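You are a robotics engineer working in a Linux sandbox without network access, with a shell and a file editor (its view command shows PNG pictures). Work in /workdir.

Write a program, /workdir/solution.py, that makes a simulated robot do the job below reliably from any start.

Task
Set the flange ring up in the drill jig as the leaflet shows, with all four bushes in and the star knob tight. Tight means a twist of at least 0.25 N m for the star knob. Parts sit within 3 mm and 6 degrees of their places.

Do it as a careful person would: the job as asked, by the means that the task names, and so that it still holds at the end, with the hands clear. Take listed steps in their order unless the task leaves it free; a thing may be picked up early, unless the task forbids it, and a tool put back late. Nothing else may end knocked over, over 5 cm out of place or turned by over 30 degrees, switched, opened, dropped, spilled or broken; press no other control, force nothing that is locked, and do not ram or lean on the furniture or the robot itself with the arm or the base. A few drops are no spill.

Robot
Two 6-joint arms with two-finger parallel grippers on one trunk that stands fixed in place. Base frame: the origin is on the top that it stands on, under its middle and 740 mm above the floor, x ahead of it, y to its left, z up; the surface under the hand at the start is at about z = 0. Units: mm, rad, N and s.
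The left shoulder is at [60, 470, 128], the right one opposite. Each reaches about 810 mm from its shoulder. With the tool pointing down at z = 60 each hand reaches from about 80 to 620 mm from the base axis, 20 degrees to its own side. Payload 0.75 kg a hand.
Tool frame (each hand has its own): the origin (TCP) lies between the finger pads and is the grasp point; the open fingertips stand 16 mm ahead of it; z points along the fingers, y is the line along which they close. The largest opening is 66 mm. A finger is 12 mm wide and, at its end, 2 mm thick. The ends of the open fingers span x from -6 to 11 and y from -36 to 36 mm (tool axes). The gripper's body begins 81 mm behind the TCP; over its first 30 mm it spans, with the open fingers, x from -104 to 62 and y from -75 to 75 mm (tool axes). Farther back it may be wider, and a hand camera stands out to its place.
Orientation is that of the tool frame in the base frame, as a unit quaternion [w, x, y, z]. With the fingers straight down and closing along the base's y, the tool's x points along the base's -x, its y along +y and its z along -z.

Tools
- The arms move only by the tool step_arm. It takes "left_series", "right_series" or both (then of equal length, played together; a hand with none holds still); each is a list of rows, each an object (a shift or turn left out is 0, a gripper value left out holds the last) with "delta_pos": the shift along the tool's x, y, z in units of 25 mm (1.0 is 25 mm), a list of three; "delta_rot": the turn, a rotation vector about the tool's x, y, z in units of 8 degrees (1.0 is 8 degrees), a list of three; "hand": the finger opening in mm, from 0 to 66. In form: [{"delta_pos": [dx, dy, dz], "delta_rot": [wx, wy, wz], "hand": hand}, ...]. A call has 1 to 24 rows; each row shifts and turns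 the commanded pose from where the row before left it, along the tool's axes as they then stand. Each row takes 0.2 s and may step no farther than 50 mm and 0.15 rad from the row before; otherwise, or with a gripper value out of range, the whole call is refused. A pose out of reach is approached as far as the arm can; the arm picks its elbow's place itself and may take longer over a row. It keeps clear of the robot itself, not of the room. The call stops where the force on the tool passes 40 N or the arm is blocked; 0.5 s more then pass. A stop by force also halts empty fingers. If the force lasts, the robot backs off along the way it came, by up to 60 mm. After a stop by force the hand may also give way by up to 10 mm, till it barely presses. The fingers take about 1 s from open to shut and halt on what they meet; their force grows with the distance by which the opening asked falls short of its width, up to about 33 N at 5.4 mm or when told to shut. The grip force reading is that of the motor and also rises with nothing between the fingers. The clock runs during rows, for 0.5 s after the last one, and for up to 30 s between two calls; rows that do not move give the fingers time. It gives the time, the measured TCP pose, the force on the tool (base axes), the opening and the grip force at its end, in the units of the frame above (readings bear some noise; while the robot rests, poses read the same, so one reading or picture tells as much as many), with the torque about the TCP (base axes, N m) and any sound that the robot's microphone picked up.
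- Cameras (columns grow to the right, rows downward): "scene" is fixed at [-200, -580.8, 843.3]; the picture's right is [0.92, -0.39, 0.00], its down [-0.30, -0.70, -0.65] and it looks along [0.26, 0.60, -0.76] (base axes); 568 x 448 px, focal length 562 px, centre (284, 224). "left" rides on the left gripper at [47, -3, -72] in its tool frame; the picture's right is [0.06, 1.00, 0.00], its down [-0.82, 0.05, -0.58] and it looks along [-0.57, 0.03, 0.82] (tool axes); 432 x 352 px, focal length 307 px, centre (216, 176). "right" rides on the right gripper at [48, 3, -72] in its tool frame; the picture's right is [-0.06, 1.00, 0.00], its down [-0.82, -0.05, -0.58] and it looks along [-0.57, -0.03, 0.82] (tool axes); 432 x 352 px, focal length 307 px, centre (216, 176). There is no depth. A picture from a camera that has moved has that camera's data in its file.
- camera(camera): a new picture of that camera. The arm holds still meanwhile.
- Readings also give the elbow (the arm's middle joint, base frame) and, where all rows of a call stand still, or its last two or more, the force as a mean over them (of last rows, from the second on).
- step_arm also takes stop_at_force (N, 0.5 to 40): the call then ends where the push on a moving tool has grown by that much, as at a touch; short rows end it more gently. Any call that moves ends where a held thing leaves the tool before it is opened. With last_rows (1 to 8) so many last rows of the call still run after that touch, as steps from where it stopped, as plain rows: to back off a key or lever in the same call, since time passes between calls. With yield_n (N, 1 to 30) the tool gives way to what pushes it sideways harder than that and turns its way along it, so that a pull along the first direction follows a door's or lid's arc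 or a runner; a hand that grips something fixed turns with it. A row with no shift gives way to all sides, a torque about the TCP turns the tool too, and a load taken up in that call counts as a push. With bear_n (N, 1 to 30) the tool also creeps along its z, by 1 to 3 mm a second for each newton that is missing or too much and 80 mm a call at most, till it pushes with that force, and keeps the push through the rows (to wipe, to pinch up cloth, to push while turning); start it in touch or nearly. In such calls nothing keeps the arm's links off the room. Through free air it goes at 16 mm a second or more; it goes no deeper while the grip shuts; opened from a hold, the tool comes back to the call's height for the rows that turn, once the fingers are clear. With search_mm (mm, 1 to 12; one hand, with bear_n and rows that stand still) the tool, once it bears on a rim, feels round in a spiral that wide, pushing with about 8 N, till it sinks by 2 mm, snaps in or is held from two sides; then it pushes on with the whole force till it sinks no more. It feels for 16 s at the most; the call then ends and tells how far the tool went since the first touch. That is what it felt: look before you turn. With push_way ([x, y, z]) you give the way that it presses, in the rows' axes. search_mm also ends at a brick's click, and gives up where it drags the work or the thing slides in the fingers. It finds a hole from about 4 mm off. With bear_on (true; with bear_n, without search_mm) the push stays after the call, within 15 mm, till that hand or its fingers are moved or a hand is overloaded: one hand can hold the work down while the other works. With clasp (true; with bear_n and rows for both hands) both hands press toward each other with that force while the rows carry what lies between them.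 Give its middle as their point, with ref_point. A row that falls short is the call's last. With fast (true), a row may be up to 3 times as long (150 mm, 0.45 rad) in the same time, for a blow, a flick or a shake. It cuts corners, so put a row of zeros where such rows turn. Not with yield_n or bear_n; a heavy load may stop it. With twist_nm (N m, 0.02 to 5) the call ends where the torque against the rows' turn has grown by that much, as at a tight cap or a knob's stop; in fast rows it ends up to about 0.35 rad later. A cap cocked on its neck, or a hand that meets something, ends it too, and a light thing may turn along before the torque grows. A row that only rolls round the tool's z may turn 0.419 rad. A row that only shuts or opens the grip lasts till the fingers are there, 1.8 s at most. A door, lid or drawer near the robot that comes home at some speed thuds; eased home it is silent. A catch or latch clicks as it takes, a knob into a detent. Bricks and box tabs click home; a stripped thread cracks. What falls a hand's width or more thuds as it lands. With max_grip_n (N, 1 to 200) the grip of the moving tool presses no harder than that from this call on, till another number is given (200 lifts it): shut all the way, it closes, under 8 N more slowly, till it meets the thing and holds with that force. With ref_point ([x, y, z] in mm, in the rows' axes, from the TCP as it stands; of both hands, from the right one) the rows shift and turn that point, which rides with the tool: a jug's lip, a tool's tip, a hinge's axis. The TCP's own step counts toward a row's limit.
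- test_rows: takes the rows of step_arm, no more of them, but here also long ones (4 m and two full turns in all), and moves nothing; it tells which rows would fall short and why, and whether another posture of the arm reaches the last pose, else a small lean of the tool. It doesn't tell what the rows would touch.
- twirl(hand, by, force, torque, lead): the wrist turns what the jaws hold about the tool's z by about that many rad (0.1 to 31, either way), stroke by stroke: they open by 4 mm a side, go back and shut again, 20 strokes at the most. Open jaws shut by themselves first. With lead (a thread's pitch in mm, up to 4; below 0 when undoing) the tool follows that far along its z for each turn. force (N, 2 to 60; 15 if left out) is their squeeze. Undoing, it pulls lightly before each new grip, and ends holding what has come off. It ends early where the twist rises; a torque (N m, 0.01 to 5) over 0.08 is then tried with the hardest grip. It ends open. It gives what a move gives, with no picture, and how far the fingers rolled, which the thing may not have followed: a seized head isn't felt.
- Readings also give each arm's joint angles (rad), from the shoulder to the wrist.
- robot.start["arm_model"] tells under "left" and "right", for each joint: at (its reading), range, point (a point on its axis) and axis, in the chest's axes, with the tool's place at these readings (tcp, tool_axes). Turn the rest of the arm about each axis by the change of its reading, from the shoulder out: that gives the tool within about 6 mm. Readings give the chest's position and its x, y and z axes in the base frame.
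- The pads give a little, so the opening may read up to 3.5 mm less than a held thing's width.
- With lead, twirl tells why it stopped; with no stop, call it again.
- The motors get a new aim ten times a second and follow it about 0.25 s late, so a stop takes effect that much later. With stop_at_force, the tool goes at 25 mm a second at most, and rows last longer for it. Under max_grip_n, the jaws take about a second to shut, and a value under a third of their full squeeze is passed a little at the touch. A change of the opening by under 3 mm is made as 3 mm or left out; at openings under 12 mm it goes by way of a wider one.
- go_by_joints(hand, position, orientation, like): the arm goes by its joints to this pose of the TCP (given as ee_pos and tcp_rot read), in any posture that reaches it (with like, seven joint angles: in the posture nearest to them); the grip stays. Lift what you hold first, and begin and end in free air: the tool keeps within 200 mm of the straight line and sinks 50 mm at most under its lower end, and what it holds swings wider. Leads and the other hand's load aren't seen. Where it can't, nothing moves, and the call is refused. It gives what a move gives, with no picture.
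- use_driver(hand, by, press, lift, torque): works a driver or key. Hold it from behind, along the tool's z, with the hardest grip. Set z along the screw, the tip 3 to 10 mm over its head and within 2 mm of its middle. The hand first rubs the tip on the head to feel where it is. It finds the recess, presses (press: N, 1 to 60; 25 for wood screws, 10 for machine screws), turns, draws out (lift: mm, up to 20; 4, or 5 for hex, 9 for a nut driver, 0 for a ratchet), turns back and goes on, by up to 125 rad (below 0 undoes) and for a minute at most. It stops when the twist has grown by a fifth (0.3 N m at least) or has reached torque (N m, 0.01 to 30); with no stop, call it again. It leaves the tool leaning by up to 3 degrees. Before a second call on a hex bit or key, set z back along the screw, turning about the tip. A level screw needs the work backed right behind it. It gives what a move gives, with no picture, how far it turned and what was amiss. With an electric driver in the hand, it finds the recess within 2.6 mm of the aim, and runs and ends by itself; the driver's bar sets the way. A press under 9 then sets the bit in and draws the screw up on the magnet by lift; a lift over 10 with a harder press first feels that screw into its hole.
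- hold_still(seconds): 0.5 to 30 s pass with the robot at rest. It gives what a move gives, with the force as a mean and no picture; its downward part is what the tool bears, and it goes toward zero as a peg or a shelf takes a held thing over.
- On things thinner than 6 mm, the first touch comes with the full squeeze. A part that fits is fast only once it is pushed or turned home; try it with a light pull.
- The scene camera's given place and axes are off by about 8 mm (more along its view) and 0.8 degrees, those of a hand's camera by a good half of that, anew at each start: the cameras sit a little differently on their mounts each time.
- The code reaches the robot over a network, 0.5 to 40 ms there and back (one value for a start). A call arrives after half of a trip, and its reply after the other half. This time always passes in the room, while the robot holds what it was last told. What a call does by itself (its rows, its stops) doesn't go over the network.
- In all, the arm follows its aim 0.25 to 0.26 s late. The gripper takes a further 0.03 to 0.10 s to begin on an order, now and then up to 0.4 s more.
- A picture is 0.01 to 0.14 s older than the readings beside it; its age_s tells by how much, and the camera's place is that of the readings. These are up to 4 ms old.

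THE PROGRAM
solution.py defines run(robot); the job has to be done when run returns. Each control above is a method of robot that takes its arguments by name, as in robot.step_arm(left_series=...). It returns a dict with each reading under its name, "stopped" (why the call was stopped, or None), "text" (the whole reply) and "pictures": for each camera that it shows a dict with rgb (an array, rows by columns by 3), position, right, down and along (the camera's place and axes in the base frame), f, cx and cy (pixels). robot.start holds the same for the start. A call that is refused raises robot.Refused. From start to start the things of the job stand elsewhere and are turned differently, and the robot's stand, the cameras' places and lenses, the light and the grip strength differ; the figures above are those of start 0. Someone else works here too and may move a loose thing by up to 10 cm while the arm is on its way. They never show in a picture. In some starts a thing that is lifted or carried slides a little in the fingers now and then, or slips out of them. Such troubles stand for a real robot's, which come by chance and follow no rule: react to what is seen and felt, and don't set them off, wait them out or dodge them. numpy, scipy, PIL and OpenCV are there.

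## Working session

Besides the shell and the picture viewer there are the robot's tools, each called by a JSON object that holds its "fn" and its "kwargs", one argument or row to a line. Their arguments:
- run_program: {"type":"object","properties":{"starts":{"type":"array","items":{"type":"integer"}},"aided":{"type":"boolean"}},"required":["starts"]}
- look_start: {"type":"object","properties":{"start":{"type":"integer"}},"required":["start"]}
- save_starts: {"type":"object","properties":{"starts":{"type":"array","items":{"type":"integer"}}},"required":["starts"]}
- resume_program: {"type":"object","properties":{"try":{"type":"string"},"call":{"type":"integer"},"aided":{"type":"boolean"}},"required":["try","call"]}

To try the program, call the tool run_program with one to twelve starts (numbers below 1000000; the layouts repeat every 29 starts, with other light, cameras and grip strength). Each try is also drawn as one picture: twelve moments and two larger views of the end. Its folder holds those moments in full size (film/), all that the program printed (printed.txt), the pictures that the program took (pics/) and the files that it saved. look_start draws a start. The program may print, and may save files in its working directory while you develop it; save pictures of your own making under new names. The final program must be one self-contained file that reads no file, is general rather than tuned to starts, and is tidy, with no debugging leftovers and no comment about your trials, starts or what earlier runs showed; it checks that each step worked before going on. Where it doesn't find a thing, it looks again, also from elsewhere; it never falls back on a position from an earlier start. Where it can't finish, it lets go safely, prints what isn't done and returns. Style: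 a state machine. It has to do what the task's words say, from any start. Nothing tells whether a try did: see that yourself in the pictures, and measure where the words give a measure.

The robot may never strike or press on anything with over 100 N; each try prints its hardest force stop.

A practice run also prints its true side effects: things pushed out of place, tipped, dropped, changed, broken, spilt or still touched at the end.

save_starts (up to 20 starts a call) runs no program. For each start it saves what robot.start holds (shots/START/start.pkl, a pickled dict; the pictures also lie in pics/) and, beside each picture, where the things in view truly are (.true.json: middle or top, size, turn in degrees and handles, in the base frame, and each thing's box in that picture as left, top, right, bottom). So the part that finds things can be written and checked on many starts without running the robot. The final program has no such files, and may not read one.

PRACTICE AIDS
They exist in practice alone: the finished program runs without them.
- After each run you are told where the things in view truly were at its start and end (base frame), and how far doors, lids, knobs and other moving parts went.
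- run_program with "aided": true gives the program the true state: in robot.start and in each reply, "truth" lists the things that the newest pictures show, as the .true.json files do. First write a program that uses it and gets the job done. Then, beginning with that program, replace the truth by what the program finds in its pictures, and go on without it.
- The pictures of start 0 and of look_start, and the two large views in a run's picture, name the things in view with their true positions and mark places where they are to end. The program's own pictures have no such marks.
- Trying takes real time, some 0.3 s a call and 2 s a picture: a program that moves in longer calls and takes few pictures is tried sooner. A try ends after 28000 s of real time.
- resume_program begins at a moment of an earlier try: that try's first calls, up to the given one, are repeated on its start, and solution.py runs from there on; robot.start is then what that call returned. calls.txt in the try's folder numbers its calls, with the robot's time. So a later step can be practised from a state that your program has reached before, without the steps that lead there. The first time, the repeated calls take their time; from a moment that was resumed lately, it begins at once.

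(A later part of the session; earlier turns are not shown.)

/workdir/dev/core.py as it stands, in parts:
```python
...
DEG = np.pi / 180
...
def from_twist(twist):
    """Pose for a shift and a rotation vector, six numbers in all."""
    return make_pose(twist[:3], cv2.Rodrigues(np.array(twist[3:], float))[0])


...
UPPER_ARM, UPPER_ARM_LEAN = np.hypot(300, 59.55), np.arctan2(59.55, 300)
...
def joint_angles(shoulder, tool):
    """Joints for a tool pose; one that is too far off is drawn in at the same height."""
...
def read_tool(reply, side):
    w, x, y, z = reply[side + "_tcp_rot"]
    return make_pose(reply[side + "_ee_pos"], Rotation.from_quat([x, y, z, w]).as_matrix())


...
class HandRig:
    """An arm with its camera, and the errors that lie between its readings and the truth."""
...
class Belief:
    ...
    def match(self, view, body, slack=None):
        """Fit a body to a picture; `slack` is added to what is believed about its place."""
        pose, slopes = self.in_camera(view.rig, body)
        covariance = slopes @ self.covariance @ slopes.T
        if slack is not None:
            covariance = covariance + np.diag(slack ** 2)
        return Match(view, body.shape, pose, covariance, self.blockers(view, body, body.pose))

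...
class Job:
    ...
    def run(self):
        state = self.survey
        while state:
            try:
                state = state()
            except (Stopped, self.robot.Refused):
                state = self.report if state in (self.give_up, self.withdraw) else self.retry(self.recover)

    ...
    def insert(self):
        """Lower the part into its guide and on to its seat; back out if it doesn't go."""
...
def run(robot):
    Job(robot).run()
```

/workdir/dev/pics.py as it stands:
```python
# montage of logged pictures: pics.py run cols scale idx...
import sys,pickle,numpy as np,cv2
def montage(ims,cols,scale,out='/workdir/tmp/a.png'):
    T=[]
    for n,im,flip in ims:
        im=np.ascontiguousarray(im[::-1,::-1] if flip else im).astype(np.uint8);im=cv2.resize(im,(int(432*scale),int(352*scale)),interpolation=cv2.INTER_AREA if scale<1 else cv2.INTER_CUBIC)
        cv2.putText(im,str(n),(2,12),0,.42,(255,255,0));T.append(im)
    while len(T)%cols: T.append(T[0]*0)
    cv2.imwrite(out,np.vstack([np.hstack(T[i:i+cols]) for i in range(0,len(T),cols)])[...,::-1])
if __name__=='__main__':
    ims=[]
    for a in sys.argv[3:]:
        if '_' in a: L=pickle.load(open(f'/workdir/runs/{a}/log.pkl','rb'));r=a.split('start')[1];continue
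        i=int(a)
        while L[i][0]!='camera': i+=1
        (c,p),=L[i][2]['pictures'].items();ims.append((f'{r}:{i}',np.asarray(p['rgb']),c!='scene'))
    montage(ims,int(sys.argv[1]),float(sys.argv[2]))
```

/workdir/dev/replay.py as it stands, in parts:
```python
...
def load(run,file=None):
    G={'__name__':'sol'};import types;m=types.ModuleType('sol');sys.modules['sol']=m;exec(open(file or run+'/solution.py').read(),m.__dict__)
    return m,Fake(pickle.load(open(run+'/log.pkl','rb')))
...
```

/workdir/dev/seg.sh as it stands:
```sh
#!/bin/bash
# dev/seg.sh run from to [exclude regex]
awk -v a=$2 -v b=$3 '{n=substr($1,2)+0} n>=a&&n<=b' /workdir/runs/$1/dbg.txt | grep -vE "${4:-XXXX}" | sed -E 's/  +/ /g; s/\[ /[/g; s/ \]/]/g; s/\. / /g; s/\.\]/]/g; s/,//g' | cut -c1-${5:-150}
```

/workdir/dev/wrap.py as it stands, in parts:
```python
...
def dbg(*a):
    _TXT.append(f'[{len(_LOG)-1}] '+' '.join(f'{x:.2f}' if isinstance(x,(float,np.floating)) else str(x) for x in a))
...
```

```bash
cd /workdir; grep -l "search_mm" runs/*/calls.txt runs/*/solution.py 2>/dev/null | head; ls runs/017_start0; python3 - <<'E'
import pickle
L=pickle.load(open('/workdir/runs/017_start0/log.pkl','rb'))
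for i in (279,280,282):
    print(L[i][0],[ (t['name'],t['centre']) for t in L[i][2].get('truth',[]) if 'bush' in t['name']], list(L[i][2].get('pictures',{})))
print(L[279][2]['truth'][0])
E
```

```text
calls.txt
dbg.txt
film
film.png
log.pkl
pics
printed.txt
solution.py
camera [('bush plate', [155.0, 44.0, 58.0]), ('drill bush', [78.0, -167.0, 18.0]), ('drill bush', [76.0, -215.0, 18.0]), ('drill bush', [181.0, 89.0, 72.0]), ('drill bush', [183.0, 32.0, 57.0]), ('bush stand', [75.0, -239.0, 8.0])] ['right']
step_arm [('bush plate', [155.0, 44.0, 58.0]), ('drill bush', [78.0, -167.0, 18.0]), ('drill bush', [76.0, -215.0, 18.0]), ('drill bush', [183.0, 90.0, 75.0]), ('drill bush', [183.0, 32.0, 57.0]), ('bush stand', [75.0, -239.0, 8.0])] []
step_arm [('bush plate', [155.0, 44.0, 58.0]), ('drill bush', [78.0, -167.0, 18.0]), ('drill bush', [76.0, -215.0, 18.0]), ('drill bush', [184.0, 92.0, 68.0]), ('drill bush', [183.0, 32.0, 57.0]), ('bush stand', [75.0, -239.0, 8.0])] []
{'name': 'jig base', 'centre': [155.0, 47.0, 47.0], 'size': [154.0, 124.0, 93.0], 'yaw': -90.0, 'tilt': 0, 'foot_top_z': [0.0, 93.0]}
```

```bash
cd /workdir; cat > dev/j1.py <<'E'
import sys,pickle,glob;sys.path.insert(0,'/workdir/dev')
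from core import *
def moves(run):
    L=pickle.load(open(run+'/log.pkl','rb'));st=L[0][2]
    sh={s:HandRig(s,st).shoulder for s in('left','right')};aim={s:None for s in sh};last={s:joint_angles(sh[s],read_tool(st,s)) for s in sh};out=[]
    for i,(n,k,r) in enumerate(L):
        if isinstance(r,str): continue
        if n=='go_by_joints':
            s=k['hand'];aim[s]=read_tool({'x_ee_pos':k['position'],'x_tcp_rot':k['orientation']},'x');last[s]=joint_angles(sh[s],read_tool(r,s))
        if n=='step_arm':
            s='left' if 'left_series' in k else 'right';q=joint_angles(sh[s],read_tool(r,s))
            if aim[s] is not None:
                C=[joint_angles(sh[s],aim[s])]
                for row in k[s+'_series']:
                    aim[s]=aim[s]@from_twist(np.r_[np.array(row['delta_pos'])*25,np.array(row['delta_rot'])*8*DEG]);C.append(joint_angles(sh[s],aim[s]))
                if r['stopped'] or 'out of reach' in r['text']: aim[s]=None
                else: out.append(dict(run=run.split('/')[-1],i=i,side=s,C=np.array(C),q0=last[s],q=q,F=np.array(r[s+'_wrist_force']),T=np.array(r[s+'_torque']),gap=r[s+'_finger_gap'],raw=r[s+'_joint angles']))
            last[s]=q
    return out
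if __name__=='__main__':
    M=[m for r in sorted(glob.glob('/workdir/runs/%s_start*'%sys.argv[1])) for m in moves(r)]
    pickle.dump(M,open('/workdir/tmp/moves.pkl','wb'));print(len(M))
E
python3 dev/j1.py 017; python3 - <<'E'
import pickle,numpy as np
np.set_printoptions(precision=0,suppress=True,linewidth=200)
M=pickle.load(open('/workdir/tmp/moves.pkl','rb'))
for m in M:
    if m['run']=='017_start0' and 274<=m['i']<=308:
        print(m['i'],'dC',(m['C'][-1]-m['C'][0])[:5]*1000,'dq',(m['q']-m['q0'])[:5]*1000,'q-C',(m['q']-m['C'][-1])[:5]*1000,m['F'])
E
```

```text
2476
274 dC [ 40.  76.  -0. -16. -89.] dq [ 40.  80. -22. -12. -78.] q-C [-3.  8.  0.  6.  2.] [0. 2. 1.]
276 dC [ -6.  22.   0.  -1. -14.] dq [-3. 29.  0.  0. -5.] q-C [ 0. 15. -0.  7. 12.] [-1. -4.  0.]
278 dC [  9. -65.  65.  -1. -49.] dq [  5. -12.  40.  -4. -44.] q-C [ -3.  68. -25.   4.  17.] [2. 9. 1.]
280 dC [ -0.   7. -18. -10.   6.] dq [  0.  -4.  -2. -10.  -1.] q-C [-3. 56. -9.  4.  9.] [-1. -3. -2.]
281 dC [-0. -1. -2. -1. 12.] dq [ -1.   4. -11.   2.  18.] q-C [ -3.  61. -18.   7.  15.] [-1. -2. -2.]
282 dC [ -5.  50.  36.   3. -49.] dq [  0.   0.  26.  -2. -43.] q-C [  2.  12. -28.   2.  20.] [-1.  1. 13.]
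283 dC [ -0. -59. -81.  -0.  69.] dq [ -2. -15. -53.   2.  55.] q-C [-0. 55.  0.  4.  7.] [ 1.  4. -1.]
285 dC [ -5.  60.  24.  17. -13.] dq [ -3.  21.  12.  12. -14.] q-C [  2.  16. -12.  -0.   5.] [0. 2. 1.]
287 dC [  9. -57.  42.  -9. -30.] dq [  3.  -2.  12.  -6. -10.] q-C [ -3.  71. -43.   3.  25.] [2. 9. 0.]
289 dC [ -0.   7. -27.  -4.  24.] dq [ 1.  1. -4. -2. 10.] q-C [ -2.  65. -19.   6.  11.] [ 1.  3. -0.]
290 dC [-0.  1. -4. -3. -4.] dq [ 2. -1. -0. -7. -6.] q-C [ -1.  63. -15.   2.   9.] [2. 8. 0.]
291 dC [ -3. -20.  86.   0. -75.] dq [ -1. -22.  64.   4. -60.] q-C [  1.  62. -37.   5.  25.] [1. 8. 3.]
292 dC [  4.   5.  15.  -2. -13.] dq [  1. -17.  33.  -5. -28.] q-C [ -2.  41. -19.   2.  10.] [1. 7. 7.]
293 dC [ -5.  38.  12.   7. -11.] dq [-1. -2.  5.  3. -5.] q-C [  2.   0. -26.  -3.  16.] [ 1.  3. 18.]
294 dC [  -1.   -5. -112.   -0.   81.] dq [ -2.   8. -74.   6.  60.] q-C [ 1. 13. 12.  3. -5.] [-2. -7. -2.]
297 dC [   8. -103.  -37.   16.  142.] dq [  3. -68. -49.  16. 152.] q-C [-4. 49.  0.  3.  4.] [1. 6. 1.]
298 dC [-21. 121.   0.  29. -54.] dq [-17.  87.   0.  29. -49.] q-C [-0. 15.  0.  2. 10.] [-1. -5. -1.]
300 dC [ 10.  17.   0.  -9. -11.] dq [  5.  14.  -0.  -4. -15.] q-C [-5. 12. -0.  7.  5.] [ 0. -1.  0.]
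302 dC [  1. -63.  70.  -6. -46.] dq [  4.  -4.  37.  -8. -29.] q-C [ -2.  72. -33.   5.  21.] [ 3. 10.  1.]
304 dC [ -0.   6. -17. -10.  10.] dq [ 0. -5.  6. -9. -6.] q-C [ -1.  60. -10.   6.   6.] [2. 7. 1.]
305 dC [ -4. -15.  67.   0. -59.] dq [ -1. -18.  60.   0. -52.] q-C [  2.  57. -17.   5.  13.] [2. 8. 1.]
306 dC [ 7. 48.  9.  1. -9.] dq [  0.  -1.  26.  -1. -20.] q-C [-5.  8. -1.  4.  2.] [2. 2. 2.]
307 dC [  1.  -9.  24.   0. -21.] dq [ 2.  1.  1. -3. -2.] q-C [ -5.  18. -23.   1.  21.] [ 1. -0.  5.]
308 dC [ -6.  -4.  10.   6. -10.] dq [ -1.  -5.  11.   2. -12.] q-C [ -0.  17. -23.  -2.  19.] [ 0.  1. 13.]
```

```bash
cd /workdir; cat > dev/j2.py <<'E'
import sys,pickle,glob,re;sys.path.insert(0,'/workdir/dev')
from core import *
R=[]
for run in sorted(glob.glob('/workdir/runs/%s_start*'%sys.argv[1])):
    L=pickle.load(open(run+'/log.pkl','rb'));st=L[0][2];sh={s:HandRig(s,st).shoulder for s in('left','right')}
    T=open(run+'/dbg.txt').read().split('\n')
    for n,l in enumerate(T):
        m=re.match(r'\[(\d+)\] == insert \| (.*) (left|right) t',l)
        if m:
            i=int(m[1]);s=m[3];nx=next(t for t in T[n+1:] if '==' in t or not t)
            while L[i][0]!='step_arm': i+=1
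            q=joint_angles(sh[s],read_tool(L[i][2],s));R.append((q[2]-UPPER_ARM_LEAN,'release' in nx,run.split('start')[1],m[2],i))
R.sort()
for lo,hi in((0,.5),(.5,.7),(.7,.9),(.9,1.2),(1.2,1.6),(1.6,3)):
    S=[r for r in R if lo<=r[0]<hi];print(lo,hi,len(S),'blocked:',[r[2:] for r in S if not r[1]])
E
python3 dev/j2.py 017
```

```text
0 0.5 8 blocked: [('0', 'drill bush 2', 290), ('0', 'drill bush 2', 281), ('15', 'drill bush 2', 258), ('0', 'drill bush 3', 369)]
0.5 0.7 6 blocked: []
0.7 0.9 10 blocked: [('0', 'bush plate', 199), ('1015', 'bush plate', 344), ('7', 'bush plate', 191), ('0', 'bush plate', 209)]
0.9 1.2 22 blocked: [('1015', 'bush plate', 352), ('7', 'drill bush 1', 224), ('1015', 'bush plate', 365), ('1015', 'bush plate', 376)]
1.2 1.6 44 blocked: [('1093', 'drill bush 2', 282), ('1015', 'bush plate', 390), ('1015', 'bush plate', 400), ('1015', 'flange ring', 299), ('1015', 'bush plate', 415), ('1051', 'rest button 3', 121), ('1015', 'bush plate', 425), ('1015', 'flange ring', 308), ('1093', 'drill bush 1', 232), ('1093', 'drill bush 1', 223), ('1093', 'drill bush 1', 244)]
1.6 3 10 blocked: [('1015', 'bush plate', 440), ('1015', 'bush plate', 451), ('1015', 'bush plate', 465), ('1015', 'bush plate', 489), ('1015', 'bush plate', 476)]
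```

```bash
cd /workdir; dev/seg.sh 017_start1093 216 260 "m rest|m centr|m flange|M jig|m jig|M drill" 130; dev/seg.sh 017_start1093 279 286 "m rest|m centr|m flange|M jig|m jig|M drill" 130
```

```text
[216] mv [120 75 90] miss [-0.1 -0 -4.7] [0.3 -0.1 0] F [0.7 0.9 -0.8] gap 16.50
[216] == align | drill bush 1 left t 356.50 tries 0
[217] m bush plate True s 0.90 q 0.51 sh 0.47 c 0.70 [0.2 -0.1 -0.4] [0.3 -0.3 -0.1]
[217] m drill bush 1 True s 0.86 q 0.60 sh 0.71 c 0.57 [0.5 -0.5 0.4] [-1.5 0.6 0]
[218] mv [121 75 82] miss [-0.3 -0.3 -0.2] [0.1 -0 0.2] F [0.6 -4.1 0.0] gap 16.50
[219] m bush plate True s 0.95 q 0.55 sh 0.44 c 0.75 [0 -0 0.1] [0 0 0]
[219] m drill bush 1 True s 0.83 q 0.59 sh 0.71 c 0.57 [-0.1 -0.1 0.2] [0.2 0.1 -0]
[220] mv [121 75 74] miss [-0.5 1.1 -1.9] [0.1 0.1 0.2] F [0.2 0.7 0.8] gap 16.50
[221] m bush plate True s 0.88 q 0.50 sh 0.39 c 0.70 [0.1 -0 -0.2] [0 -0 -0]
[221] m drill bush 1 True s 0.85 q 0.62 sh 0.71 c 0.59 [-0 -0.1 0.3] [0.2 0.1 -0]
[222] mv [121 75 72] miss [-0.1 1.1 -0.2] [0.4 0.1 -0] F [-0.9 1.5 0.5] gap 16.50
[223] mv [121 75 72] miss [0.2 0.9 -0] [0.3 0 0] F [0.5 1.9 0.2] gap 16.50
[223] == insert | drill bush 1 left t 361.90 tries 0
[224] mv [121 75 62] miss [0 -1 5] [-0.5 -0.1 -0.1] F [0.0 6.2 14.7] gap 16.50
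[225] mv [121 74 86] miss [-0.8 0 1.1] [-0.3 0 -0.1] F [-0.2 0.3 -2.8] gap 16.50
[225] RETRY drill bush 1 align
[225] == align | drill bush 1 left t 365.20 tries 1
[226] m bush plate True s 0.86 q 0.50 sh 0.46 c 0.75 [-0.2 -0.1 0] [0 0.1 0.1]
[226] m drill bush 1 True s 0.73 q 0.49 sh 0.71 c 0.57 [-0 -0 0.1] [-0.3 -0 -0]
[227] mv [121 75 81] miss [1.4 0.2 -0.8] [0.1 0 -0.2] F [-0.2 0.7 0.1] gap 16.50
[228] m bush plate True s 0.94 q 0.49 sh 0.46 c 0.70 [-0.1 -0 -0.1] [0.1 -0 0.1]
[228] m drill bush 1 True s 0.83 q 0.58 sh 0.71 c 0.57 [0 -0.1 0] [-0.2 -0 -0]
[229] mv [121 75 73] miss [0.8 -1 -0.1] [-0.2 0 -0.4] F [0.5 -1.2 1.3] gap 16.50
[230] m bush plate True s 0.87 q 0.50 sh 0.41 c 0.75 [-0.1 -0 -0.1] [0 0 0]
[230] m drill bush 1 True s 0.85 q 0.64 sh 0.71 c 0.58 [-0 -0 0.1] [-0 0.1 -0]
[231] mv [121 75 73] miss [-2.1 0.2 -1.6] [0.2 0.2 0.1] F [-0.1 0.7 0.8] gap 16.50
[232] mv [121 75 71] miss [-0.6 0.2 -0.1] [0 0 0] F [0.1 0.6 0.8] gap 16.50
[232] == insert | drill bush 1 left t 370.70 tries 1
[233] mv [121 75 62] miss [0.3 -1.3 5.4] [-0.3 -0.1 0.1] F [-0.4 5.1 14.2] gap 16.50
[234] mv [121 74 86] miss [0.8 -0.7 1.9] [-0.2 -0 0.1] F [0.5 -0.5 -1.8] gap 16.50
[234] RETRY drill bush 1 carry
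[234] == carry | drill bush 1 left t 374.00 tries 2
[235] m bush plate True s 0.87 q 0.53 sh 0.45 c 0.75 [-0.1 -0.1 -0.1] [0 -0 0]
[235] m drill bush 1 True s 0.86 q 0.54 sh 0.71 c 0.57 [0 -0.1 0.1] [-0.6 -0.2 0]
[237] mv [121 75 89] miss [-0.8 -0.7 -3] [0.3 0.1 -0.1] F [0.7 0.1 1.1] gap 16.50
[237] == align | drill bush 1 left t 378.00 tries 2
[238] m bush plate True s 0.91 q 0.51 sh 0.41 c 0.73 [-0 -0.1 -0] [-0 -0.1 0.1]
[238] m drill bush 1 True s 0.90 q 0.67 sh 0.71 c 0.62 [0.1 -0.1 0] [-0.6 -0.1 -0]
[239] mv [121 75 81] miss [-0.1 -0.3 0.7] [-0.1 -0.2 -0.1] F [0.9 -4.8 0.1] gap 16.50
[240] m bush plate True s 0.89 q 0.52 sh 0.39 c 0.68 [-0.1 -0 0.2] [-0 0 0]
[240] m drill bush 1 True s 0.85 q 0.68 sh 0.71 c 0.66 [0 -0.1 0] [-0.2 -0.2 0]
[241] mv [121 75 73] miss [0.2 -1 -0.6] [-0.1 -0.1 0.3] F [-0.2 -0.3 1.6] gap 16.50
[242] m bush plate True s 0.85 q 0.53 sh 0.36 c 0.80 [-0.1 -0.2 -0.4] [0 -0 0]
[242] m drill bush 1 True s 0.88 q 0.71 sh 0.71 c 0.83 [-0 -0.1 0] [-0.1 0 -0]
[243] mv [121 75 73] miss [0.2 0.9 -1] [0.2 -0.2 0] F [0.4 -1.1 0.0] gap 16.50
[244] mv [121 75 72] miss [-1.1 0.9 -0.8] [0.4 0.1 0.3] F [-0.4 2.5 -0.2] gap 16.50
[244] == insert | drill bush 1 left t 383.50 tries 2
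[245] mv [121 75 62] miss [-0.2 -0.1 5.3] [-0.2 -0.1 0.2] F [-0.7 5.5 13.4] gap 16.50
[246] mv [121 75 86] miss [1.4 0.7 2.8] [-0.3 0.3 0.3] F [-0.2 -0.7 -2.4] gap 16.50
[246] RETRY drill bush 1 align
[246] == align | drill bush 1 left t 386.80 tries 3
[247] m bush plate True s 0.87 q 0.49 sh 0.38 c 0.80 [0.1 -0.1 0.1] [-0 -0 -0]
[247] m drill bush 1 True s 0.90 q 0.62 sh 0.71 c 0.65 [0 -0.1 0] [-0.5 -0 -0]
[248] mv [121 75 81] miss [-1.7 0.5 1] [-0.2 -0.2 0.3] F [0.1 -0.5 1.3] gap 16.50
[249] m bush plate True s 0.84 q 0.47 sh 0.40 c 0.73 [0.1 -0.1 0.1] [-0 -0 0]
[249] m drill bush 1 True s 0.87 q 0.67 sh 0.71 c 0.69 [-0 -0.1 0] [-0.2 0 -0]
[250] mv [121 75 73] miss [-0.4 -0.6 0.6] [-0.1 -0.1 0.1] F [0.3 -0.6 1.4] gap 16.50
[251] m bush plate True s 0.94 q 0.50 sh 0.38 c 0.76 [-0.1 -0.1 -0.4] [0 -0 -0]
[251] m drill bush 1 True s 0.89 q 0.68 sh 0.71 c 0.78 [-0 -0 0] [-0.1 -0 -0]
[252] mv [121 75 74] miss [1.7 1.6 -1] [0.4 -0.1 0] F [-0.5 0.3 0.1] gap 16.50
[253] mv [121 75 73] miss [-0.4 -0.3 -0.8] [0 0.2 0.1] F [0.7 0.2 1.1] gap 16.50
[253] == insert | drill bush 1 left t 392.40 tries 3
[254] mv [121 75 62] miss [0.6 -0.5 -0.7] [0.5 0.3 -0.1] F [-0.7 0.6 1.4] gap 16.50
[255] mv [121 75 57] miss [0.4 -0.4 1.6] [0.2 -0 -0] F [0.2 0.3 9.8] gap 16.50
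[255] == release | drill bush 1 left t 395.50 tries 3
[257] fingers 26 26.50 0.00
[258] mv [121 74 105] miss [-0.4 0.1 1.2] [-0.1 0 0] F [0.2 0.0 -1.7] gap 26.50
[258] == verify | drill bush 1 left t 399.60 tries 3
[259] m bush plate True s 0.91 q 0.55 sh 0.45 c 0.85 [0.3 0 0.1] [-0 -0.1 -0]
[259] m drill bush 1 True s 0.89 q 0.66 sh 1.00 c 1.00 [-0.2 -0.1 0.3] [-0.1 -0 0]
[259] == plan | drill bush 2 left t 399.60 tries 0
[279] mv [120 17 77] miss [-0.7 -0.1 -0.3] [-0.2 0.2 -0] F [0.2 -0.6 1.5] gap 16.40
[280] m bush plate True s 0.99 q 0.63 sh 0.29 c 0.80 [0.3 -0 -0.1] [-0.1 -0 -0]
[280] m drill bush 2 True s 0.93 q 0.60 sh 0.72 c 0.95 [-0 0 -0.1] [-0 -0 0]
[281] mv [120 17 77] miss [-0.7 0.4 -1.6] [0.3 0.3 -0.2] F [0.4 2.2 1.1] gap 16.40
[282] mv [120 17 75] miss [-0.6 0.4 0] [0.2 -0 0] F [0.6 1.6 -0.1] gap 16.40
[282] == insert | drill bush 2 left t 433.40 tries 0
[283] mv [120 17 66] miss [1.3 -0.3 -0.3] [0.2 -0 -0] F [-1.8 0.5 3.2] gap 16.40
[284] mv [120 17 61] miss [1.5 -0.5 4.2] [-0.1 -0.2 -0] F [-0.2 4.3 14.5] gap 16.40
[285] mv [122 16 89] miss [-1.1 0.5 1.1] [0.1 0 0] F [-0.9 0.2 -2.1] gap 16.40
[285] RETRY drill bush 2 align
[285] == align | drill bush 2 left t 438.00 tries 1
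[286] m bush plate True s 0.99 q 0.70 sh 0.31 c 0.80 [-0.6 -0.3 0.7] [-0 -0 0.1]
[286] m drill bush 2 True s 0.96 q 0.57 sh 0.72 c 0.90 [0.2 0.1 0] [0.2 -0.6 -0]
```

```bash
cd /workdir; dev/seg.sh 017_start7 189 200 "m rest|m centr|m flange|M jig|M bush" 130; dev/seg.sh 017_start7 221 233 "m rest|m centr|m flange|M jig|m jig|M drill" 130;  dev/seg.sh 017_start1051 117 124 "m centr|m flange|M jig|M rest" 130
```

```text
[189] mv [145 -59 85] miss [-0.3 -0.4 -0.1] [0.1 0.1 -0] F [0.2 -2.0 -1.5] gap 35.40
[190] m bush plate True s 0.91 q 0.51 sh 0.49 c 0.85 [0 0 0] [0.1 -0 -0]
[190] == insert | bush plate left t 310.20 tries 0
[191] mv [145 -59 74] miss [1 -0.7 1.3] [-0.3 -0.2 -0] F [0.0 -3.8 0.7] gap 35.40
[192] mv [145 -59 58] miss [0.9 -1.7 8.3] [-0.7 -0.1 -0] F [1.7 -1.9 13.6] gap 35.40
[193] mv [146 -61 101] miss [-0.7 1.4 -1] [0.2 -0.2 -0.1] F [-0.6 -0.5 -5.2] gap 35.40
[193] RETRY bush plate align
[193] == align | bush plate left t 316.10 tries 1
[194] m bush plate True s 0.56 q 0.28 sh 0.49 c 0.85 [0.5 -0 0.5] [-0.1 -0.9 0.1]
[195] mv [145 -59 93] miss [1.3 0.2 -0.2] [0.1 -0 0.3] F [0.9 -6.9 -3.7] gap 35.40
[196] m bush plate True s 0.93 q 0.47 sh 0.49 c 0.85 [0 -0 0] [0 0 0]
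[197] mv [146 -59 85] miss [0.3 -0.4 2.2] [-0.5 -0 -0] F [0.5 -0.7 -0.8] gap 35.40
[198] m bush plate True s 0.85 q 0.52 sh 0.50 c 0.85 [0 0 0] [-0 -0 -0]
[198] == insert | bush plate left t 318.70 tries 1
[199] mv [146 -59 74] miss [0.7 -0.8 0.6] [0 0 0.2] F [0.8 -1.5 -1.1] gap 35.40
[200] mv [146 -59 58] miss [0.7 -0.9 2.1] [-0.1 -0.1 0.1] F [0.5 -0.3 3.3] gap 35.40
[221] m bush plate True s 0.95 q 0.60 sh 0.42 c 0.75 [-0 -0.1 -0] [0 0.1 0]
[221] m drill bush 1 True s 0.87 q 0.62 sh 0.74 c 0.45 [0 0 0] [-0 -0.1 -0]
[222] mv [117 -30 72] miss [0.2 -0 0.6] [0.2 0.1 -0.2] F [0.5 -2.1 1.6] gap 16.70
[223] m bush plate True s 0.90 q 0.53 sh 0.39 c 0.70 [-0 -0 -0] [0 0.1 0]
[223] m drill bush 1 True s 0.89 q 0.66 sh 0.74 c 0.45 [0.1 -0 0.2] [-0.3 0.1 -0]
[223] == insert | drill bush 1 left t 350.70 tries 0
[224] mv [117 -31 61] miss [-0.4 -0.5 5.1] [-0.1 0.1 -0] F [-0.1 2.2 14.1] gap 16.70
[225] mv [117 -31 85] miss [-1 -0.3 0.3] [-0 0 -0.2] F [-0.1 0.9 -3.1] gap 16.70
[225] RETRY drill bush 1 align
[225] == align | drill bush 1 left t 354.70 tries 1
[226] m bush plate True s 0.94 q 0.59 sh 0.39 c 0.75 [-0.1 -0.1 -0] [0.1 0 0]
[226] m drill bush 1 True s 0.84 q 0.59 sh 0.74 c 0.45 [0.1 0.1 0.1] [-0.1 -0.2 -0]
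[227] mv [118 -31 80] miss [-0.7 -0.5 1.1] [-0.1 0.1 -0.1] F [0.5 -6.3 -0.9] gap 16.70
[228] m bush plate True s 0.94 q 0.60 sh 0.40 c 0.75 [-0.1 -0.1 0] [0 0 0.1]
[228] m drill bush 1 True s 0.90 q 0.60 sh 0.74 c 0.60 [0.1 0 0.1] [-0.1 -0.2 -0]
[229] mv [118 -31 72] miss [0.6 -0.7 -0.6] [-0.1 -0.1 0.3] F [0.1 -1.6 1.8] gap 16.70
[230] m bush plate True s 0.91 q 0.54 sh 0.39 c 0.70 [-0.1 -0 0] [0 0 0]
[230] m drill bush 1 True s 0.87 q 0.68 sh 0.74 c 0.64 [0 -0 0.2] [-0.3 0.1 -0]
[231] mv [118 -31 71] miss [0.1 0.8 -1.1] [0.2 -0 -0] F [0.1 -0.7 -0.2] gap 16.70
[232] mv [118 -31 70] miss [-0.3 0.1 -0.7] [0 0.2 -0.1] F [-0.1 -0.7 0.7] gap 16.70
[232] == insert | drill bush 1 left t 360.00 tries 1
[233] mv [118 -31 61] miss [-0.1 0.2 -0] [-0.3 0.2 -0] F [-1.1 -0.4 1.6] gap 16.70
[117] m jig base True s 0.93 q 0.51 sh 0.31 c 0.69 [0.2 0.1 -0.1] [-0.1 -0.1 -0]
[117] m rest button 1 False s 0.00 q 0.00 sh 0.18 c 0.60 [0 0 0] [0 0 0]
[117] m rest button 3 True s 0.95 q 0.68 sh 0.49 c 1.00 [-0.1 0 0.3] [-0.1 -0 0]
[118] mv [167 -23 33] miss [1.2 -0 -1.4] [0 -0 -0.2] F [0.5 0.3 1.1] gap 14.40
[119] m jig base True s 0.94 q 0.48 sh 0.23 c 0.68 [0.1 0.2 -0.1] [0.1 0 -0]
[119] m rest button 1 False s 0.00 q 0.00 sh 0.15 c 0.60 [0 0 0] [0 0 0]
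[119] m rest button 3 True s 0.95 q 0.71 sh 0.49 c 1.00 [0 -0 0.1] [0 -0.2 0]
[120] mv [167 -23 32] miss [-0.9 -1.1 -0.4] [-0.2 0.1 -0.2] F [0.1 -0.2 0.6] gap 14.40
[121] mv [167 -23 32] miss [-0.4 -1 -0.3] [-0.4 0.1 0.1] F [-0.9 -1.2 0.1] gap 14.40
[121] == insert | rest button 3 right t 228.20 tries 0
[122] mv [167 -23 22] miss [0.8 1.1 6.4] [0.7 -0.2 -0.1] F [-2.1 -6.7 9.5] gap 14.40
[123] mv [168 -22 48] miss [-0.1 1.2 1.3] [0.4 0.1 -0] F [-0.7 0.3 -2.3] gap 14.40
[123] RETRY rest button 3 align
[123] == align | rest button 3 right t 231.50 tries 1
[124] m jig base True s 0.97 q 0.47 sh 0.29 c 0.70 [-0.1 0.1 0.1] [-0.1 -0 0]
[124] m rest button 1 True s 0.93 q 0.63 sh 0.33 c 0.65 [-0 -0 0.1] [0 0 0]
[124] m rest button 3 True s 0.79 q 0.57 sh 0.49 c 1.00 [0.2 -0 0] [-0.1 -0.6 0]
```

```bash
cd /workdir; dev/seg.sh 017_start1093 203 216 "m rest|m centr|m flange|M jig|m jig" 130; dev/seg.sh 017_start7 203 220 "m rest|m centr|m flange|M jig|m jig" 130; python3 dev/pics.py 4 0.8 017_start1093 209 213 221 280 017_start7 211 215 223 230
```

```text
[204] mv [357 173 78] miss [1.6 -1.4 -0.6] [0.2 -0 -0.3] F [0.4 -0.5 0.2] gap 66.00
[205] m bush plate True s 0.95 q 0.76 sh 0.18 c 0.60 [0.2 -0.4 0.8] [-0.1 -0.1 0]
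[205] m bush stand True s 1.00 q 0.88 sh 0.55 c 0.78 [-0.3 0.2 -0.1] [0 0 -0]
[205] M bush stand True s 1.00 q 0.88 sh 0.55 c 0.78 [-0.3 0.2 -0.1] [0 0 -0]
[205] m drill bush 1 True s 0.96 q 0.61 sh 1.00 c 0.98 [-0.2 0.3 0.1] [-0.2 -0 -0]
[206] mv [332 173 38] miss [-0.6 0.1 0.4] [-0 -0.3 0.1] F [1.8 -2.0 0.0] gap 30.00
[207] m bush stand True s 1.00 q 0.87 sh 0.39 c 0.81 [0.1 -0.2 -0.3] [0 -0 -0]
[207] M bush stand True s 1.00 q 0.87 sh 0.39 c 0.81 [0.2 -0.2 -0.3] [0 -0 -0.1]
[207] m drill bush 1 True s 0.94 q 0.64 sh 1.00 c 0.28 [-0 -0 0] [-0.2 -0 -0]
[207] == pick | drill bush 1 left t 338.50 tries 0
[208] mv [332 173 19] miss [0.6 1.2 0.8] [0.1 0.1 -0.1] F [0.6 -0.6 1.6] gap 30.00
[209] mv [332 173 20] miss [0.4 1.4 -0.5] [0.4 -0.2 -0] F [-0.7 0.6 0.6] gap 30.00
[210] mv [332 173 19] miss [0.1 1.2 -0.5] [0.4 0 -0] F [-1.0 1.1 0.9] gap 30.00
[211] fingers 0 16.50 32.80
[212] mv [332 174 59] miss [1.7 -0.7 2.1] [-0.2 -0.2 0.1] F [0.0 1.6 -2.1] gap 16.50
[212] == carry | drill bush 1 left t 346.00 tries 0
[213] m drill bush 1 False s 1.00 q 0.67 sh 0.71 c 0.08 [0.4 -0.1 0] [-1.1 0.5 0]
[213] M drill bush 1 False s 1.00 q 0.67 sh 0.71 c 0.08 [0.4 -0.2 0.1] [-1.3 0.6 0]
[216] mv [120 75 90] miss [-0.1 -0 -4.7] [0.3 -0.1 0] F [0.7 0.9 -0.8] gap 16.50
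[216] == align | drill bush 1 left t 356.50 tries 0
[203] fingers 43 43.50 0.10
[204] mv [147 -60 105] miss [-0.7 0.4 0.9] [-0 -0 -0.1] F [-0.3 0.6 -1.7] gap 43.50
[204] == verify | bush plate left t 327.70 tries 1
[205] m bush plate True s 0.88 q 0.59 sh 0.54 c 0.95 [-0.4 -0.5 -0.2] [-0 -0.4 0.3]
[205] == plan | drill bush 1 left t 327.70 tries 0
[207] plan left approach lean 0 roll 2 34 tilt 0 
[207] == approach | drill bush 1 left t 327.70 tries 0
[208] mv [283 22 78] miss [2 0.3 -0.1] [0.3 -0.2 0.3] F [0.4 -1.1 1.6] gap 65.90
[209] m bush stand True s 1.00 q 0.88 sh 0.44 c 0.73 [-0.3 -0 -0.1] [0 -0 0.1]
[209] M bush stand True s 1.00 q 0.88 sh 0.44 c 0.73 [-0.3 -0 -0.1] [0 -0 0.1]
[209] m drill bush 1 True s 0.98 q 0.66 sh 1.00 c 1.00 [-0.1 -0 0] [0 -0.1 0]
[210] mv [295 -0 38] miss [1 1.1 -1.6] [0.4 0.1 0.1] F [-2.8 4.2 0.3] gap 30.00
[211] m bush stand True s 0.97 q 0.80 sh 0.28 c 0.73 [0.2 -0.1 0.1] [-0 0 0]
[211] M bush stand True s 0.97 q 0.81 sh 0.28 c 0.73 [0.2 -0 0.1] [-0 -0 0.1]
[211] m drill bush 1 True s 0.86 q 0.63 sh 1.00 c 1.00 [0.1 0 0.1] [0.1 -0.2 0]
[211] == pick | drill bush 1 left t 336.30 tries 0
[212] mv [295 -0 19] miss [-1.6 -0.7 -0.2] [0.1 -0.1 -0.3] F [0.6 -1.3 0.9] gap 30.00
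[213] mv [295 -0 19] miss [0 1 -1.8] [0.2 0 0] F [0.4 0.2 1.3] gap 30.00
[214] fingers 0 16.70 33.10
[215] mv [296 1 57] miss [-0.9 -0.7 1.7] [-0 -0.3 -0.2] F [-0.1 0.3 -2.5] gap 16.70
[215] == carry | drill bush 1 left t 342.80 tries 0
[216] m drill bush 1 True s 0.84 q 0.56 sh 0.74 c 0.66 [0.4 -0.5 -0.1] [-0.1 -0.8 -0]
[216] M drill bush 1 True s 0.84 q 0.57 sh 0.74 c 0.68 [0.4 -0.5 -0.2] [-0.3 -0.9 -0]
[218] mv [117 -31 88] miss [-0.1 0.3 -1.4] [0.1 -0 0.1] F [0.4 -1.8 1.6] gap 16.70
[218] == align | drill bush 1 left t 347.90 tries 0
[219] m bush plate True s 0.95 q 0.56 sh 0.43 c 0.75 [0.1 -0.2 -0] [0.1 0 0.1]
[219] m drill bush 1 True s 0.86 q 0.60 sh 0.74 c 0.45 [0.1 0.1 0.2] [0.2 -0.1 -0]
[219] M drill bush 1 True s 0.86 q 0.60 sh 0.74 c 0.45 [0.2 0.1 0.4] [0.4 -0.2 -0]
[220] mv [117 -30 80] miss [0.6 0.4 0.6] [0.1 -0.1 0.1] F [-0.1 -2.1 0.8] gap 16.70
```

View /workdir/tmp/a.png

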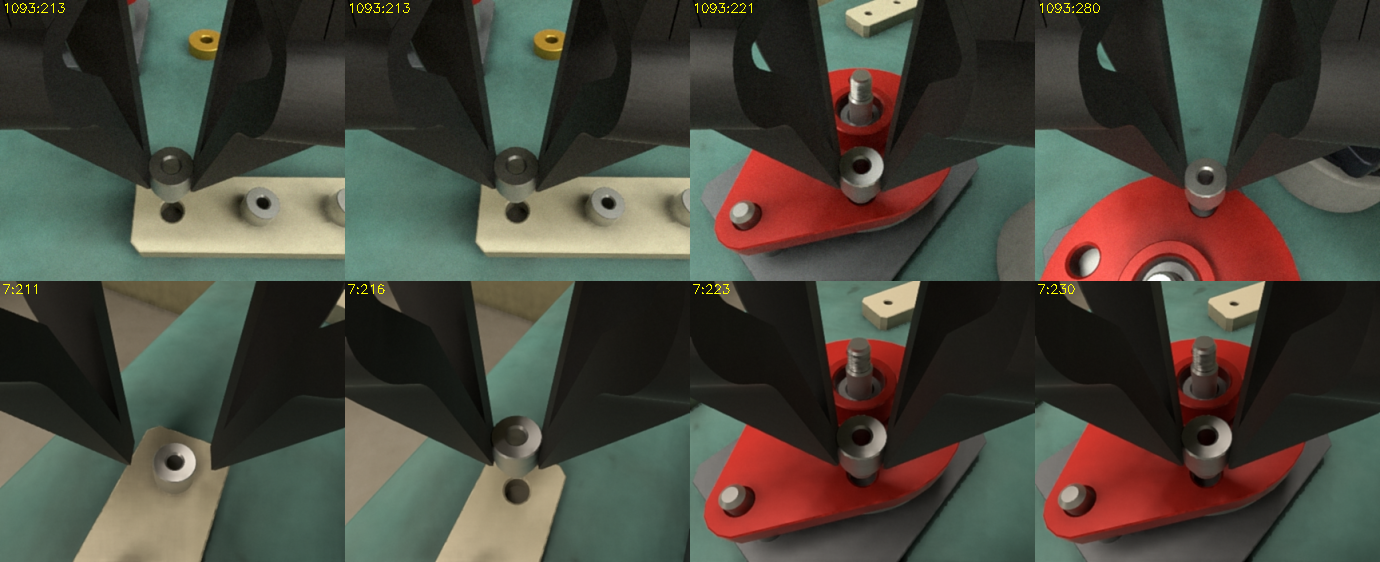

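```bash
cd /workdir; cat > dev/j3.py <<'E'
import sys,pickle,glob,re;sys.path.insert(0,'/workdir/dev')
from core import *
from collections import defaultdict
R=defaultdict(list)
for run in sorted(glob.glob('/workdir/runs/%s_start*'%sys.argv[1])):
    L=pickle.load(open(run+'/log.pkl','rb'));st=L[0][2];sh={s:HandRig(s,st).shoulder for s in('left','right')}
    T=open(run+'/dbg.txt').read().split('\n')
    for n,l in enumerate(T):
        m=re.match(r'\[(\d+)\] == insert \| (.*) (left|right) t',l)
        if m:
            i=int(m[1]);s=m[3];nx=next(t for t in T[n+1:] if '==' in t or not t);name=m[2].rstrip('1234 ')
            j=i
            while L[j][0]!='step_arm': j-=1
            p=np.array(L[j][2][s+'_ee_pos'])
            c=[t for t in L[i][2]['truth'] if t['name']==name or name in t['name'] and 'stand' not in t['name']]
            if not c: continue
            t=min(c,key=lambda t:np.linalg.norm(t['centre']-p))
            R[name,'ok' if 'release' in nx else 'BLOCKED'].append(f"{t['tilt']}"+('' if 'release' in nx else f"({run.split('start')[1]}:{i})"))
for k in sorted(R): print(k,' '.join(R[k]))
E
python3 dev/j3.py 017
```

```text
('bush plate', 'BLOCKED') 1(0:199) 0(0:209) 1(1015:343) 1(1015:351) 1(1015:365) 1(1015:376) 1(1015:390) 1(1015:400) 1(1015:415) 1(1015:425) 1(1015:440) 1(1015:450) 0(1015:464) 1(1015:476) 0(1015:489) 0(7:190)
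('bush plate', 'ok') 1 0 1 1 0 1
('centring boss', 'ok') 1 0 1 1 0 1 1 1
('drill bush', 'BLOCKED') 2(0:281) 2(0:290) 3(0:369) 1(1093:223) 1(1093:232) 1(1093:244) 2(1093:282) 2(15:258) 1(7:223)
('drill bush', 'ok') 1 2 1 1 3 1 2 1 0 0 1 1 1 2 1 2 1 1 0 1
('flange ring', 'BLOCKED') 2(1015:299) 2(1015:308)
('flange ring', 'ok') 2 2 1 1 0 2 1
('rest button', 'BLOCKED') 0(1051:121)
('rest button', 'ok') 0 0 0 7 0 179 0 1 177 1 1 0 1 7 6 0 0 0 0 6 0 1
('star knob', 'ok') 1 1 1 1
('thrust collar', 'ok') 1 0 0 1 0
```

```bash
cd /workdir; cat > dev/tr.py <<'E'
# truth of things by name: tr.py run name idx...
import sys,pickle
L=pickle.load(open(f'/workdir/runs/{sys.argv[1]}/log.pkl','rb'))
for i in map(int,sys.argv[3:]):
    r=L[i][2];print(i,L[i][0],' '.join(f"{[int(x) for x in t['centre']]}t{t['tilt']}y{t['yaw']:.0f}".replace(' ','') for t in r.get('truth',[]) if t['name']==sys.argv[2]))
E
python3 dev/tr.py 017_start1093 "drill bush" 223 224 233 245 254 255 283 284; python3 dev/tr.py 017_start7 "drill bush" 223 224 233;  python3 dev/tr.py 017_start0 "bush plate" 199 200 201 211 226 230; python3 dev/tr.py 017_start1015 "rest button" 63 71 80 90 125 135 145 190 200 210 300; grep -E "RETRY|DROP|NOTE" runs/017_start1015/dbg.txt | sed -n 11,26p
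```

```text
223 step_arm [117,69,70]t1y-136 [330,213,18]t0y92 [328,261,18]t0y92 [327,309,18]t0y92
224 step_arm [117,67,66]t1y-136 [330,213,18]t0y92 [328,261,18]t0y92 [327,309,18]t0y92
233 step_arm [117,67,66]t0y-136 [330,213,18]t0y92 [328,261,18]t0y92 [327,309,18]t0y92
245 step_arm [117,67,66]t0y-156 [330,213,18]t0y92 [328,261,18]t0y92 [327,309,18]t0y92
254 step_arm [118,68,61]t2y-156 [330,213,18]t0y92 [328,261,18]t0y92 [327,309,18]t0y92
255 step_arm [117,68,58]t2y-156 [330,213,18]t0y92 [328,261,18]t0y92 [327,309,18]t0y92
283 step_arm [117,68,57]t0y-156 [118,11,58]t2y146 [328,261,18]t0y92 [327,309,18]t0y92
284 step_arm [117,68,57]t0y-155 [118,11,58]t3y146 [328,261,18]t0y92 [327,309,18]t0y92
223 camera [117,-32,73]t1y111 [287,46,18]t0y99 [279,94,18]t0y99 [271,141,18]t0y99
224 step_arm [117,-33,66]t1y112 [287,46,18]t0y99 [279,94,18]t0y99 [271,141,18]t0y99
233 step_arm [117,-32,60]t1y113 [287,46,18]t0y99 [279,94,18]t0y99 [271,141,18]t0y99
199 step_arm [154,43,84]t1y-90
200 step_arm [156,43,75]t1y-90
201 step_arm [156,44,66]t5y-90
211 step_arm [155,45,70]t7y-92
226 step_arm [155,44,59]t1y-90
230 camera [155,44,58]t0y-90
63 camera [52,334,17]t0y-103 [42,287,17]t0y-103 [195,85,27]t0y-157
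71 camera [52,334,17]t0y-103 [42,287,17]t0y-103 [195,85,27]t0y-157
80 step_arm [52,334,17]t0y-103 [42,287,17]t0y-103 [195,85,27]t0y-157
90 step_arm [52,334,17]t0y-103 [42,287,17]t0y-103 [198,60,22]t7y-178
125 camera [52,334,17]t0y-103 [41,287,17]t0y-103 [197,60,17]t0y-178
135 step_arm [52,334,17]t0y-103 [41,287,57]t0y-103 [197,60,17]t0y-178
145 step_arm [52,334,17]t0y-103 [134,96,19]t1y-79 [197,60,17]t0y-178
190 test_rows [138,297,11]t180y52 [134,97,17]t0y-79 [197,60,17]t0y-178
200 step_arm [138,297,51]t179y52 [134,97,17]t0y-79 [197,60,17]t0y-178
210 step_arm [134,24,38]t179y-178 [134,97,17]t0y-79 [197,60,17]t0y-178
300 step_arm [134,23,27]t179y-178 [134,97,17]t0y-79 [197,60,17]t0y-178
[171] RETRY rest button 3 recover
[181] RETRY rest button 3 search
[189] NOTE confirm True rest button 3 [136. 296.   1.] 5 [136. 296.   1.] 3
[259] DROP flange ring [272. 401.  52.]
[261] RETRY flange ring recover
[270] RETRY flange ring search
[278] NOTE confirm True flange ring [259. 364.  -0.] 0 [259. 364.   0.] 1
[301] RETRY flange ring align
[310] RETRY flange ring carry
[346] RETRY bush plate align
[355] RETRY bush plate carry
[369] RETRY bush plate align
[380] RETRY bush plate carry
[393] RETRY bush plate align
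[404] RETRY bush plate carry
[419] RETRY bush plate align
```

```bash
cd /workdir; tail -12 runs/017_start1015/dbg.txt | cut -c1-220; echo; grep -E "RETRY|DROP|NOTE|TEXT" runs/017_start1051/dbg.txt | sed -n 12,50p | cut -c1-170; echo;  grep -E "RETRY|DROP|NOTE|TEXT" runs/017_start1057/dbg.txt | sed -n 13,40p | cut -c1-170; echo; grep -E "RETRY|DROP|NOTE|TEXT" runs/017_start0/dbg.txt | sed -n 12,30p | cut -c1-170
```

```text
[486]     M bush plate True s 0.91 q 0.55 sh 0.65 c 0.95 [-0.3  0.1 -0. ] [ 0.1  0.1 -0.1]
[487]   mv [155.  61.  87.] miss [-1.3  1.2  1.5] [ 0.4 -0.1  0.1] F [-0.4, 0.6, -2.6] gap 35.80
[488]     m bush plate True s 0.90 q 0.55 sh 0.65 c 0.95 [-0.1  0.  -0. ] [ 0.1  0.  -0. ]
[488]     M bush plate True s 0.89 q 0.56 sh 0.64 c 0.95 [-0.2  0.1 -0. ] [ 0.1  0.1 -0. ]
[489]   mv [155.  61.  88.] miss [ 0.3 -0.5 -0.9] [-0.   0.  -0.2] F [1.2, -0.1, -2.6] gap 35.80
[489] == insert | bush plate right t 745.10 tries 12
[490]   mv [155.  61.  76.] miss [0.6 1.3 7.8] [ 0.7 -0.5  0.1] F [2.1, 2.4, 3.1] gap 35.80
[491]   mv [155.  61.  73.] miss [1.1 1.7 9.9] [ 1.1 -0.3 -0.2] F [1.0, 5.4, 4.6] gap 35.80
[492]   mv [157.  62. 102.] miss [ 2.2 -1.3 -3.8] [-0.5  0.1 -0.6] F [0.4, 1.1, -5.9] gap 35.80
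[492] RETRY bush plate align
[492] == give_up | bush plate right t 750.50 tries 13
[495]    TEXT step_arm None right hand out of reach, approached as far as the arm can: row 24 (row 24: the arm can't take that pose from this posture; short by 7.0 mm and 0.017 rad)

[277] RETRY drill bush 2 search
[288] NOTE confirm True drill bush 2 [333. -65.   3.] 87 [331. -69.   2.] 71
[294] RETRY drill bush 2 search
[301] NOTE confirm True drill bush 2 [318. -65.  -1.] 74 [327. -64.  -6.] 60
[301] RETRY drill bush 2 plan
[301]   plan right plan lean -50 roll -51 -117 tilt 60 NOTE detour
[301]   plan right give_up lean -50 roll -51 -117 tilt 60 NOTE detour
[301] NOTE skipped drill bush 2
[320] DROP drill bush 3 [177. -82.  81.]
[322] RETRY drill bush 3 recover
[570]    TEXT step_arm stopped in row 9 (left hand): the held thing left the tool; the commanded pose is now the measured one stopped in row 9 (left hand): the held thing
[656]    TEXT step_arm stopped in row 5 (left hand): the held thing left the tool; the commanded pose is now the measured one stopped in row 5 (left hand): the held thing
[684]    TEXT step_arm stopped in row 7 (left hand): the held thing left the tool; the commanded pose is now the measured one stopped in row 7 (left hand): the held thing

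[203] DROP flange ring [176. -17. 139.]
[205] RETRY flange ring recover
[214] RETRY flange ring search
[222] NOTE confirm True flange ring [137. -10.  34.] 24 [137. -11.  35.] 24
[226]    TEXT step_arm None right hand out of reach, approached as far as the arm can: row 22 (row 22: the arm would meet the robot's body; short by 19.0 mm and 0.0 rad)
[226] RETRY flange ring recover
[232]    TEXT step_arm None right hand out of reach, approached as far as the arm can: row 2 (row 2: the arm would meet the robot's body; short by 5.0 mm and 0.0 rad)
[232] RETRY flange ring recover
[238]    TEXT step_arm None right hand out of reach, approached as far as the arm can: row 2 (row 2: the arm would meet the robot's body; short by 21.0 mm and 0.0 rad)
[238] RETRY flange ring recover
[244]    TEXT step_arm None right hand out of reach, approached as far as the arm can: row 1 (row 1: the arm would meet the robot's body; short by 5.0 mm and 0.0 rad)
[244] RETRY flange ring recover
[250]    TEXT step_arm None right hand out of reach, approached as far as the arm can: row 2 (row 2: the arm would meet the robot's body; short by 15.0 mm and 0.0 rad)
[250] RETRY flange ring recover
[256]    TEXT step_arm None right hand out of reach, approached as far as the arm can: row 2 (row 2: the arm would meet the robot's body; short by 18.0 mm and 0.0 rad)
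[256] RETRY flange ring recover
[262]    TEXT step_arm None right hand out of reach, approached as far as the arm can: row 2 (row 2: the arm would meet the robot's body; short by 19.0 mm and 0.0 rad)
[262] RETRY flange ring recover
[268]    TEXT step_arm None right hand out of reach, approached as far as the arm can: row 2 (row 2: the arm would meet the robot's body; short by 14.0 mm and 0.0 rad)
[268] RETRY flange ring recover
[274]    TEXT step_arm None right hand out of reach, approached as far as the arm can: row 3 (row 3: the arm would meet the robot's body; short by 9.0 mm and 0.0 rad)
[274] RETRY flange ring recover
[280]    TEXT step_arm None right hand out of reach, approached as far as the arm can: row 2 (row 2: the arm would meet the robot's body; short by 10.0 mm and 0.0 rad)
[280] RETRY flange ring recover
[286]    TEXT step_arm None right hand out of reach, approached as far as the arm can: row 2 (row 2: the arm would meet the robot's body; short by 16.0 mm and 0.0 rad)
[286] RETRY flange ring recover

[389] RETRY drill bush 4 search
[399] RETRY drill bush 4 search
[409] RETRY drill bush 4 search
[416] NOTE confirm True drill bush 4 [118. -37.   7.] 88 [117. -40.  11.] 86
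[416] RETRY drill bush 4 plan
[416]   plan right plan lean 0 roll -82 71 tilt 86 NOTE detour
[418]   plan right approach lean -110 roll -80 70 tilt 86 NOTE detour
[425] RETRY drill bush 4 choose
[425] RETRY drill bush 4 plan
[425]   plan right plan lean -110 roll -81 70 tilt 86 NOTE detour
[427]   plan right approach lean -110 roll -81 70 tilt 86 NOTE detour
[434] RETRY drill bush 4 choose
[434] RETRY drill bush 4 plan
[434]   plan right plan lean -110 roll -81 70 tilt 86 NOTE detour
[436]   plan right approach lean -120 roll -81 70 tilt 86 NOTE detour
[443] RETRY drill bush 4 choose
[443] RETRY drill bush 4 plan
[443]   plan right plan lean -120 roll -81 70 tilt 86 NOTE detour
[443]   plan right give_up lean -120 roll -81 70 tilt 86 NOTE detour
```

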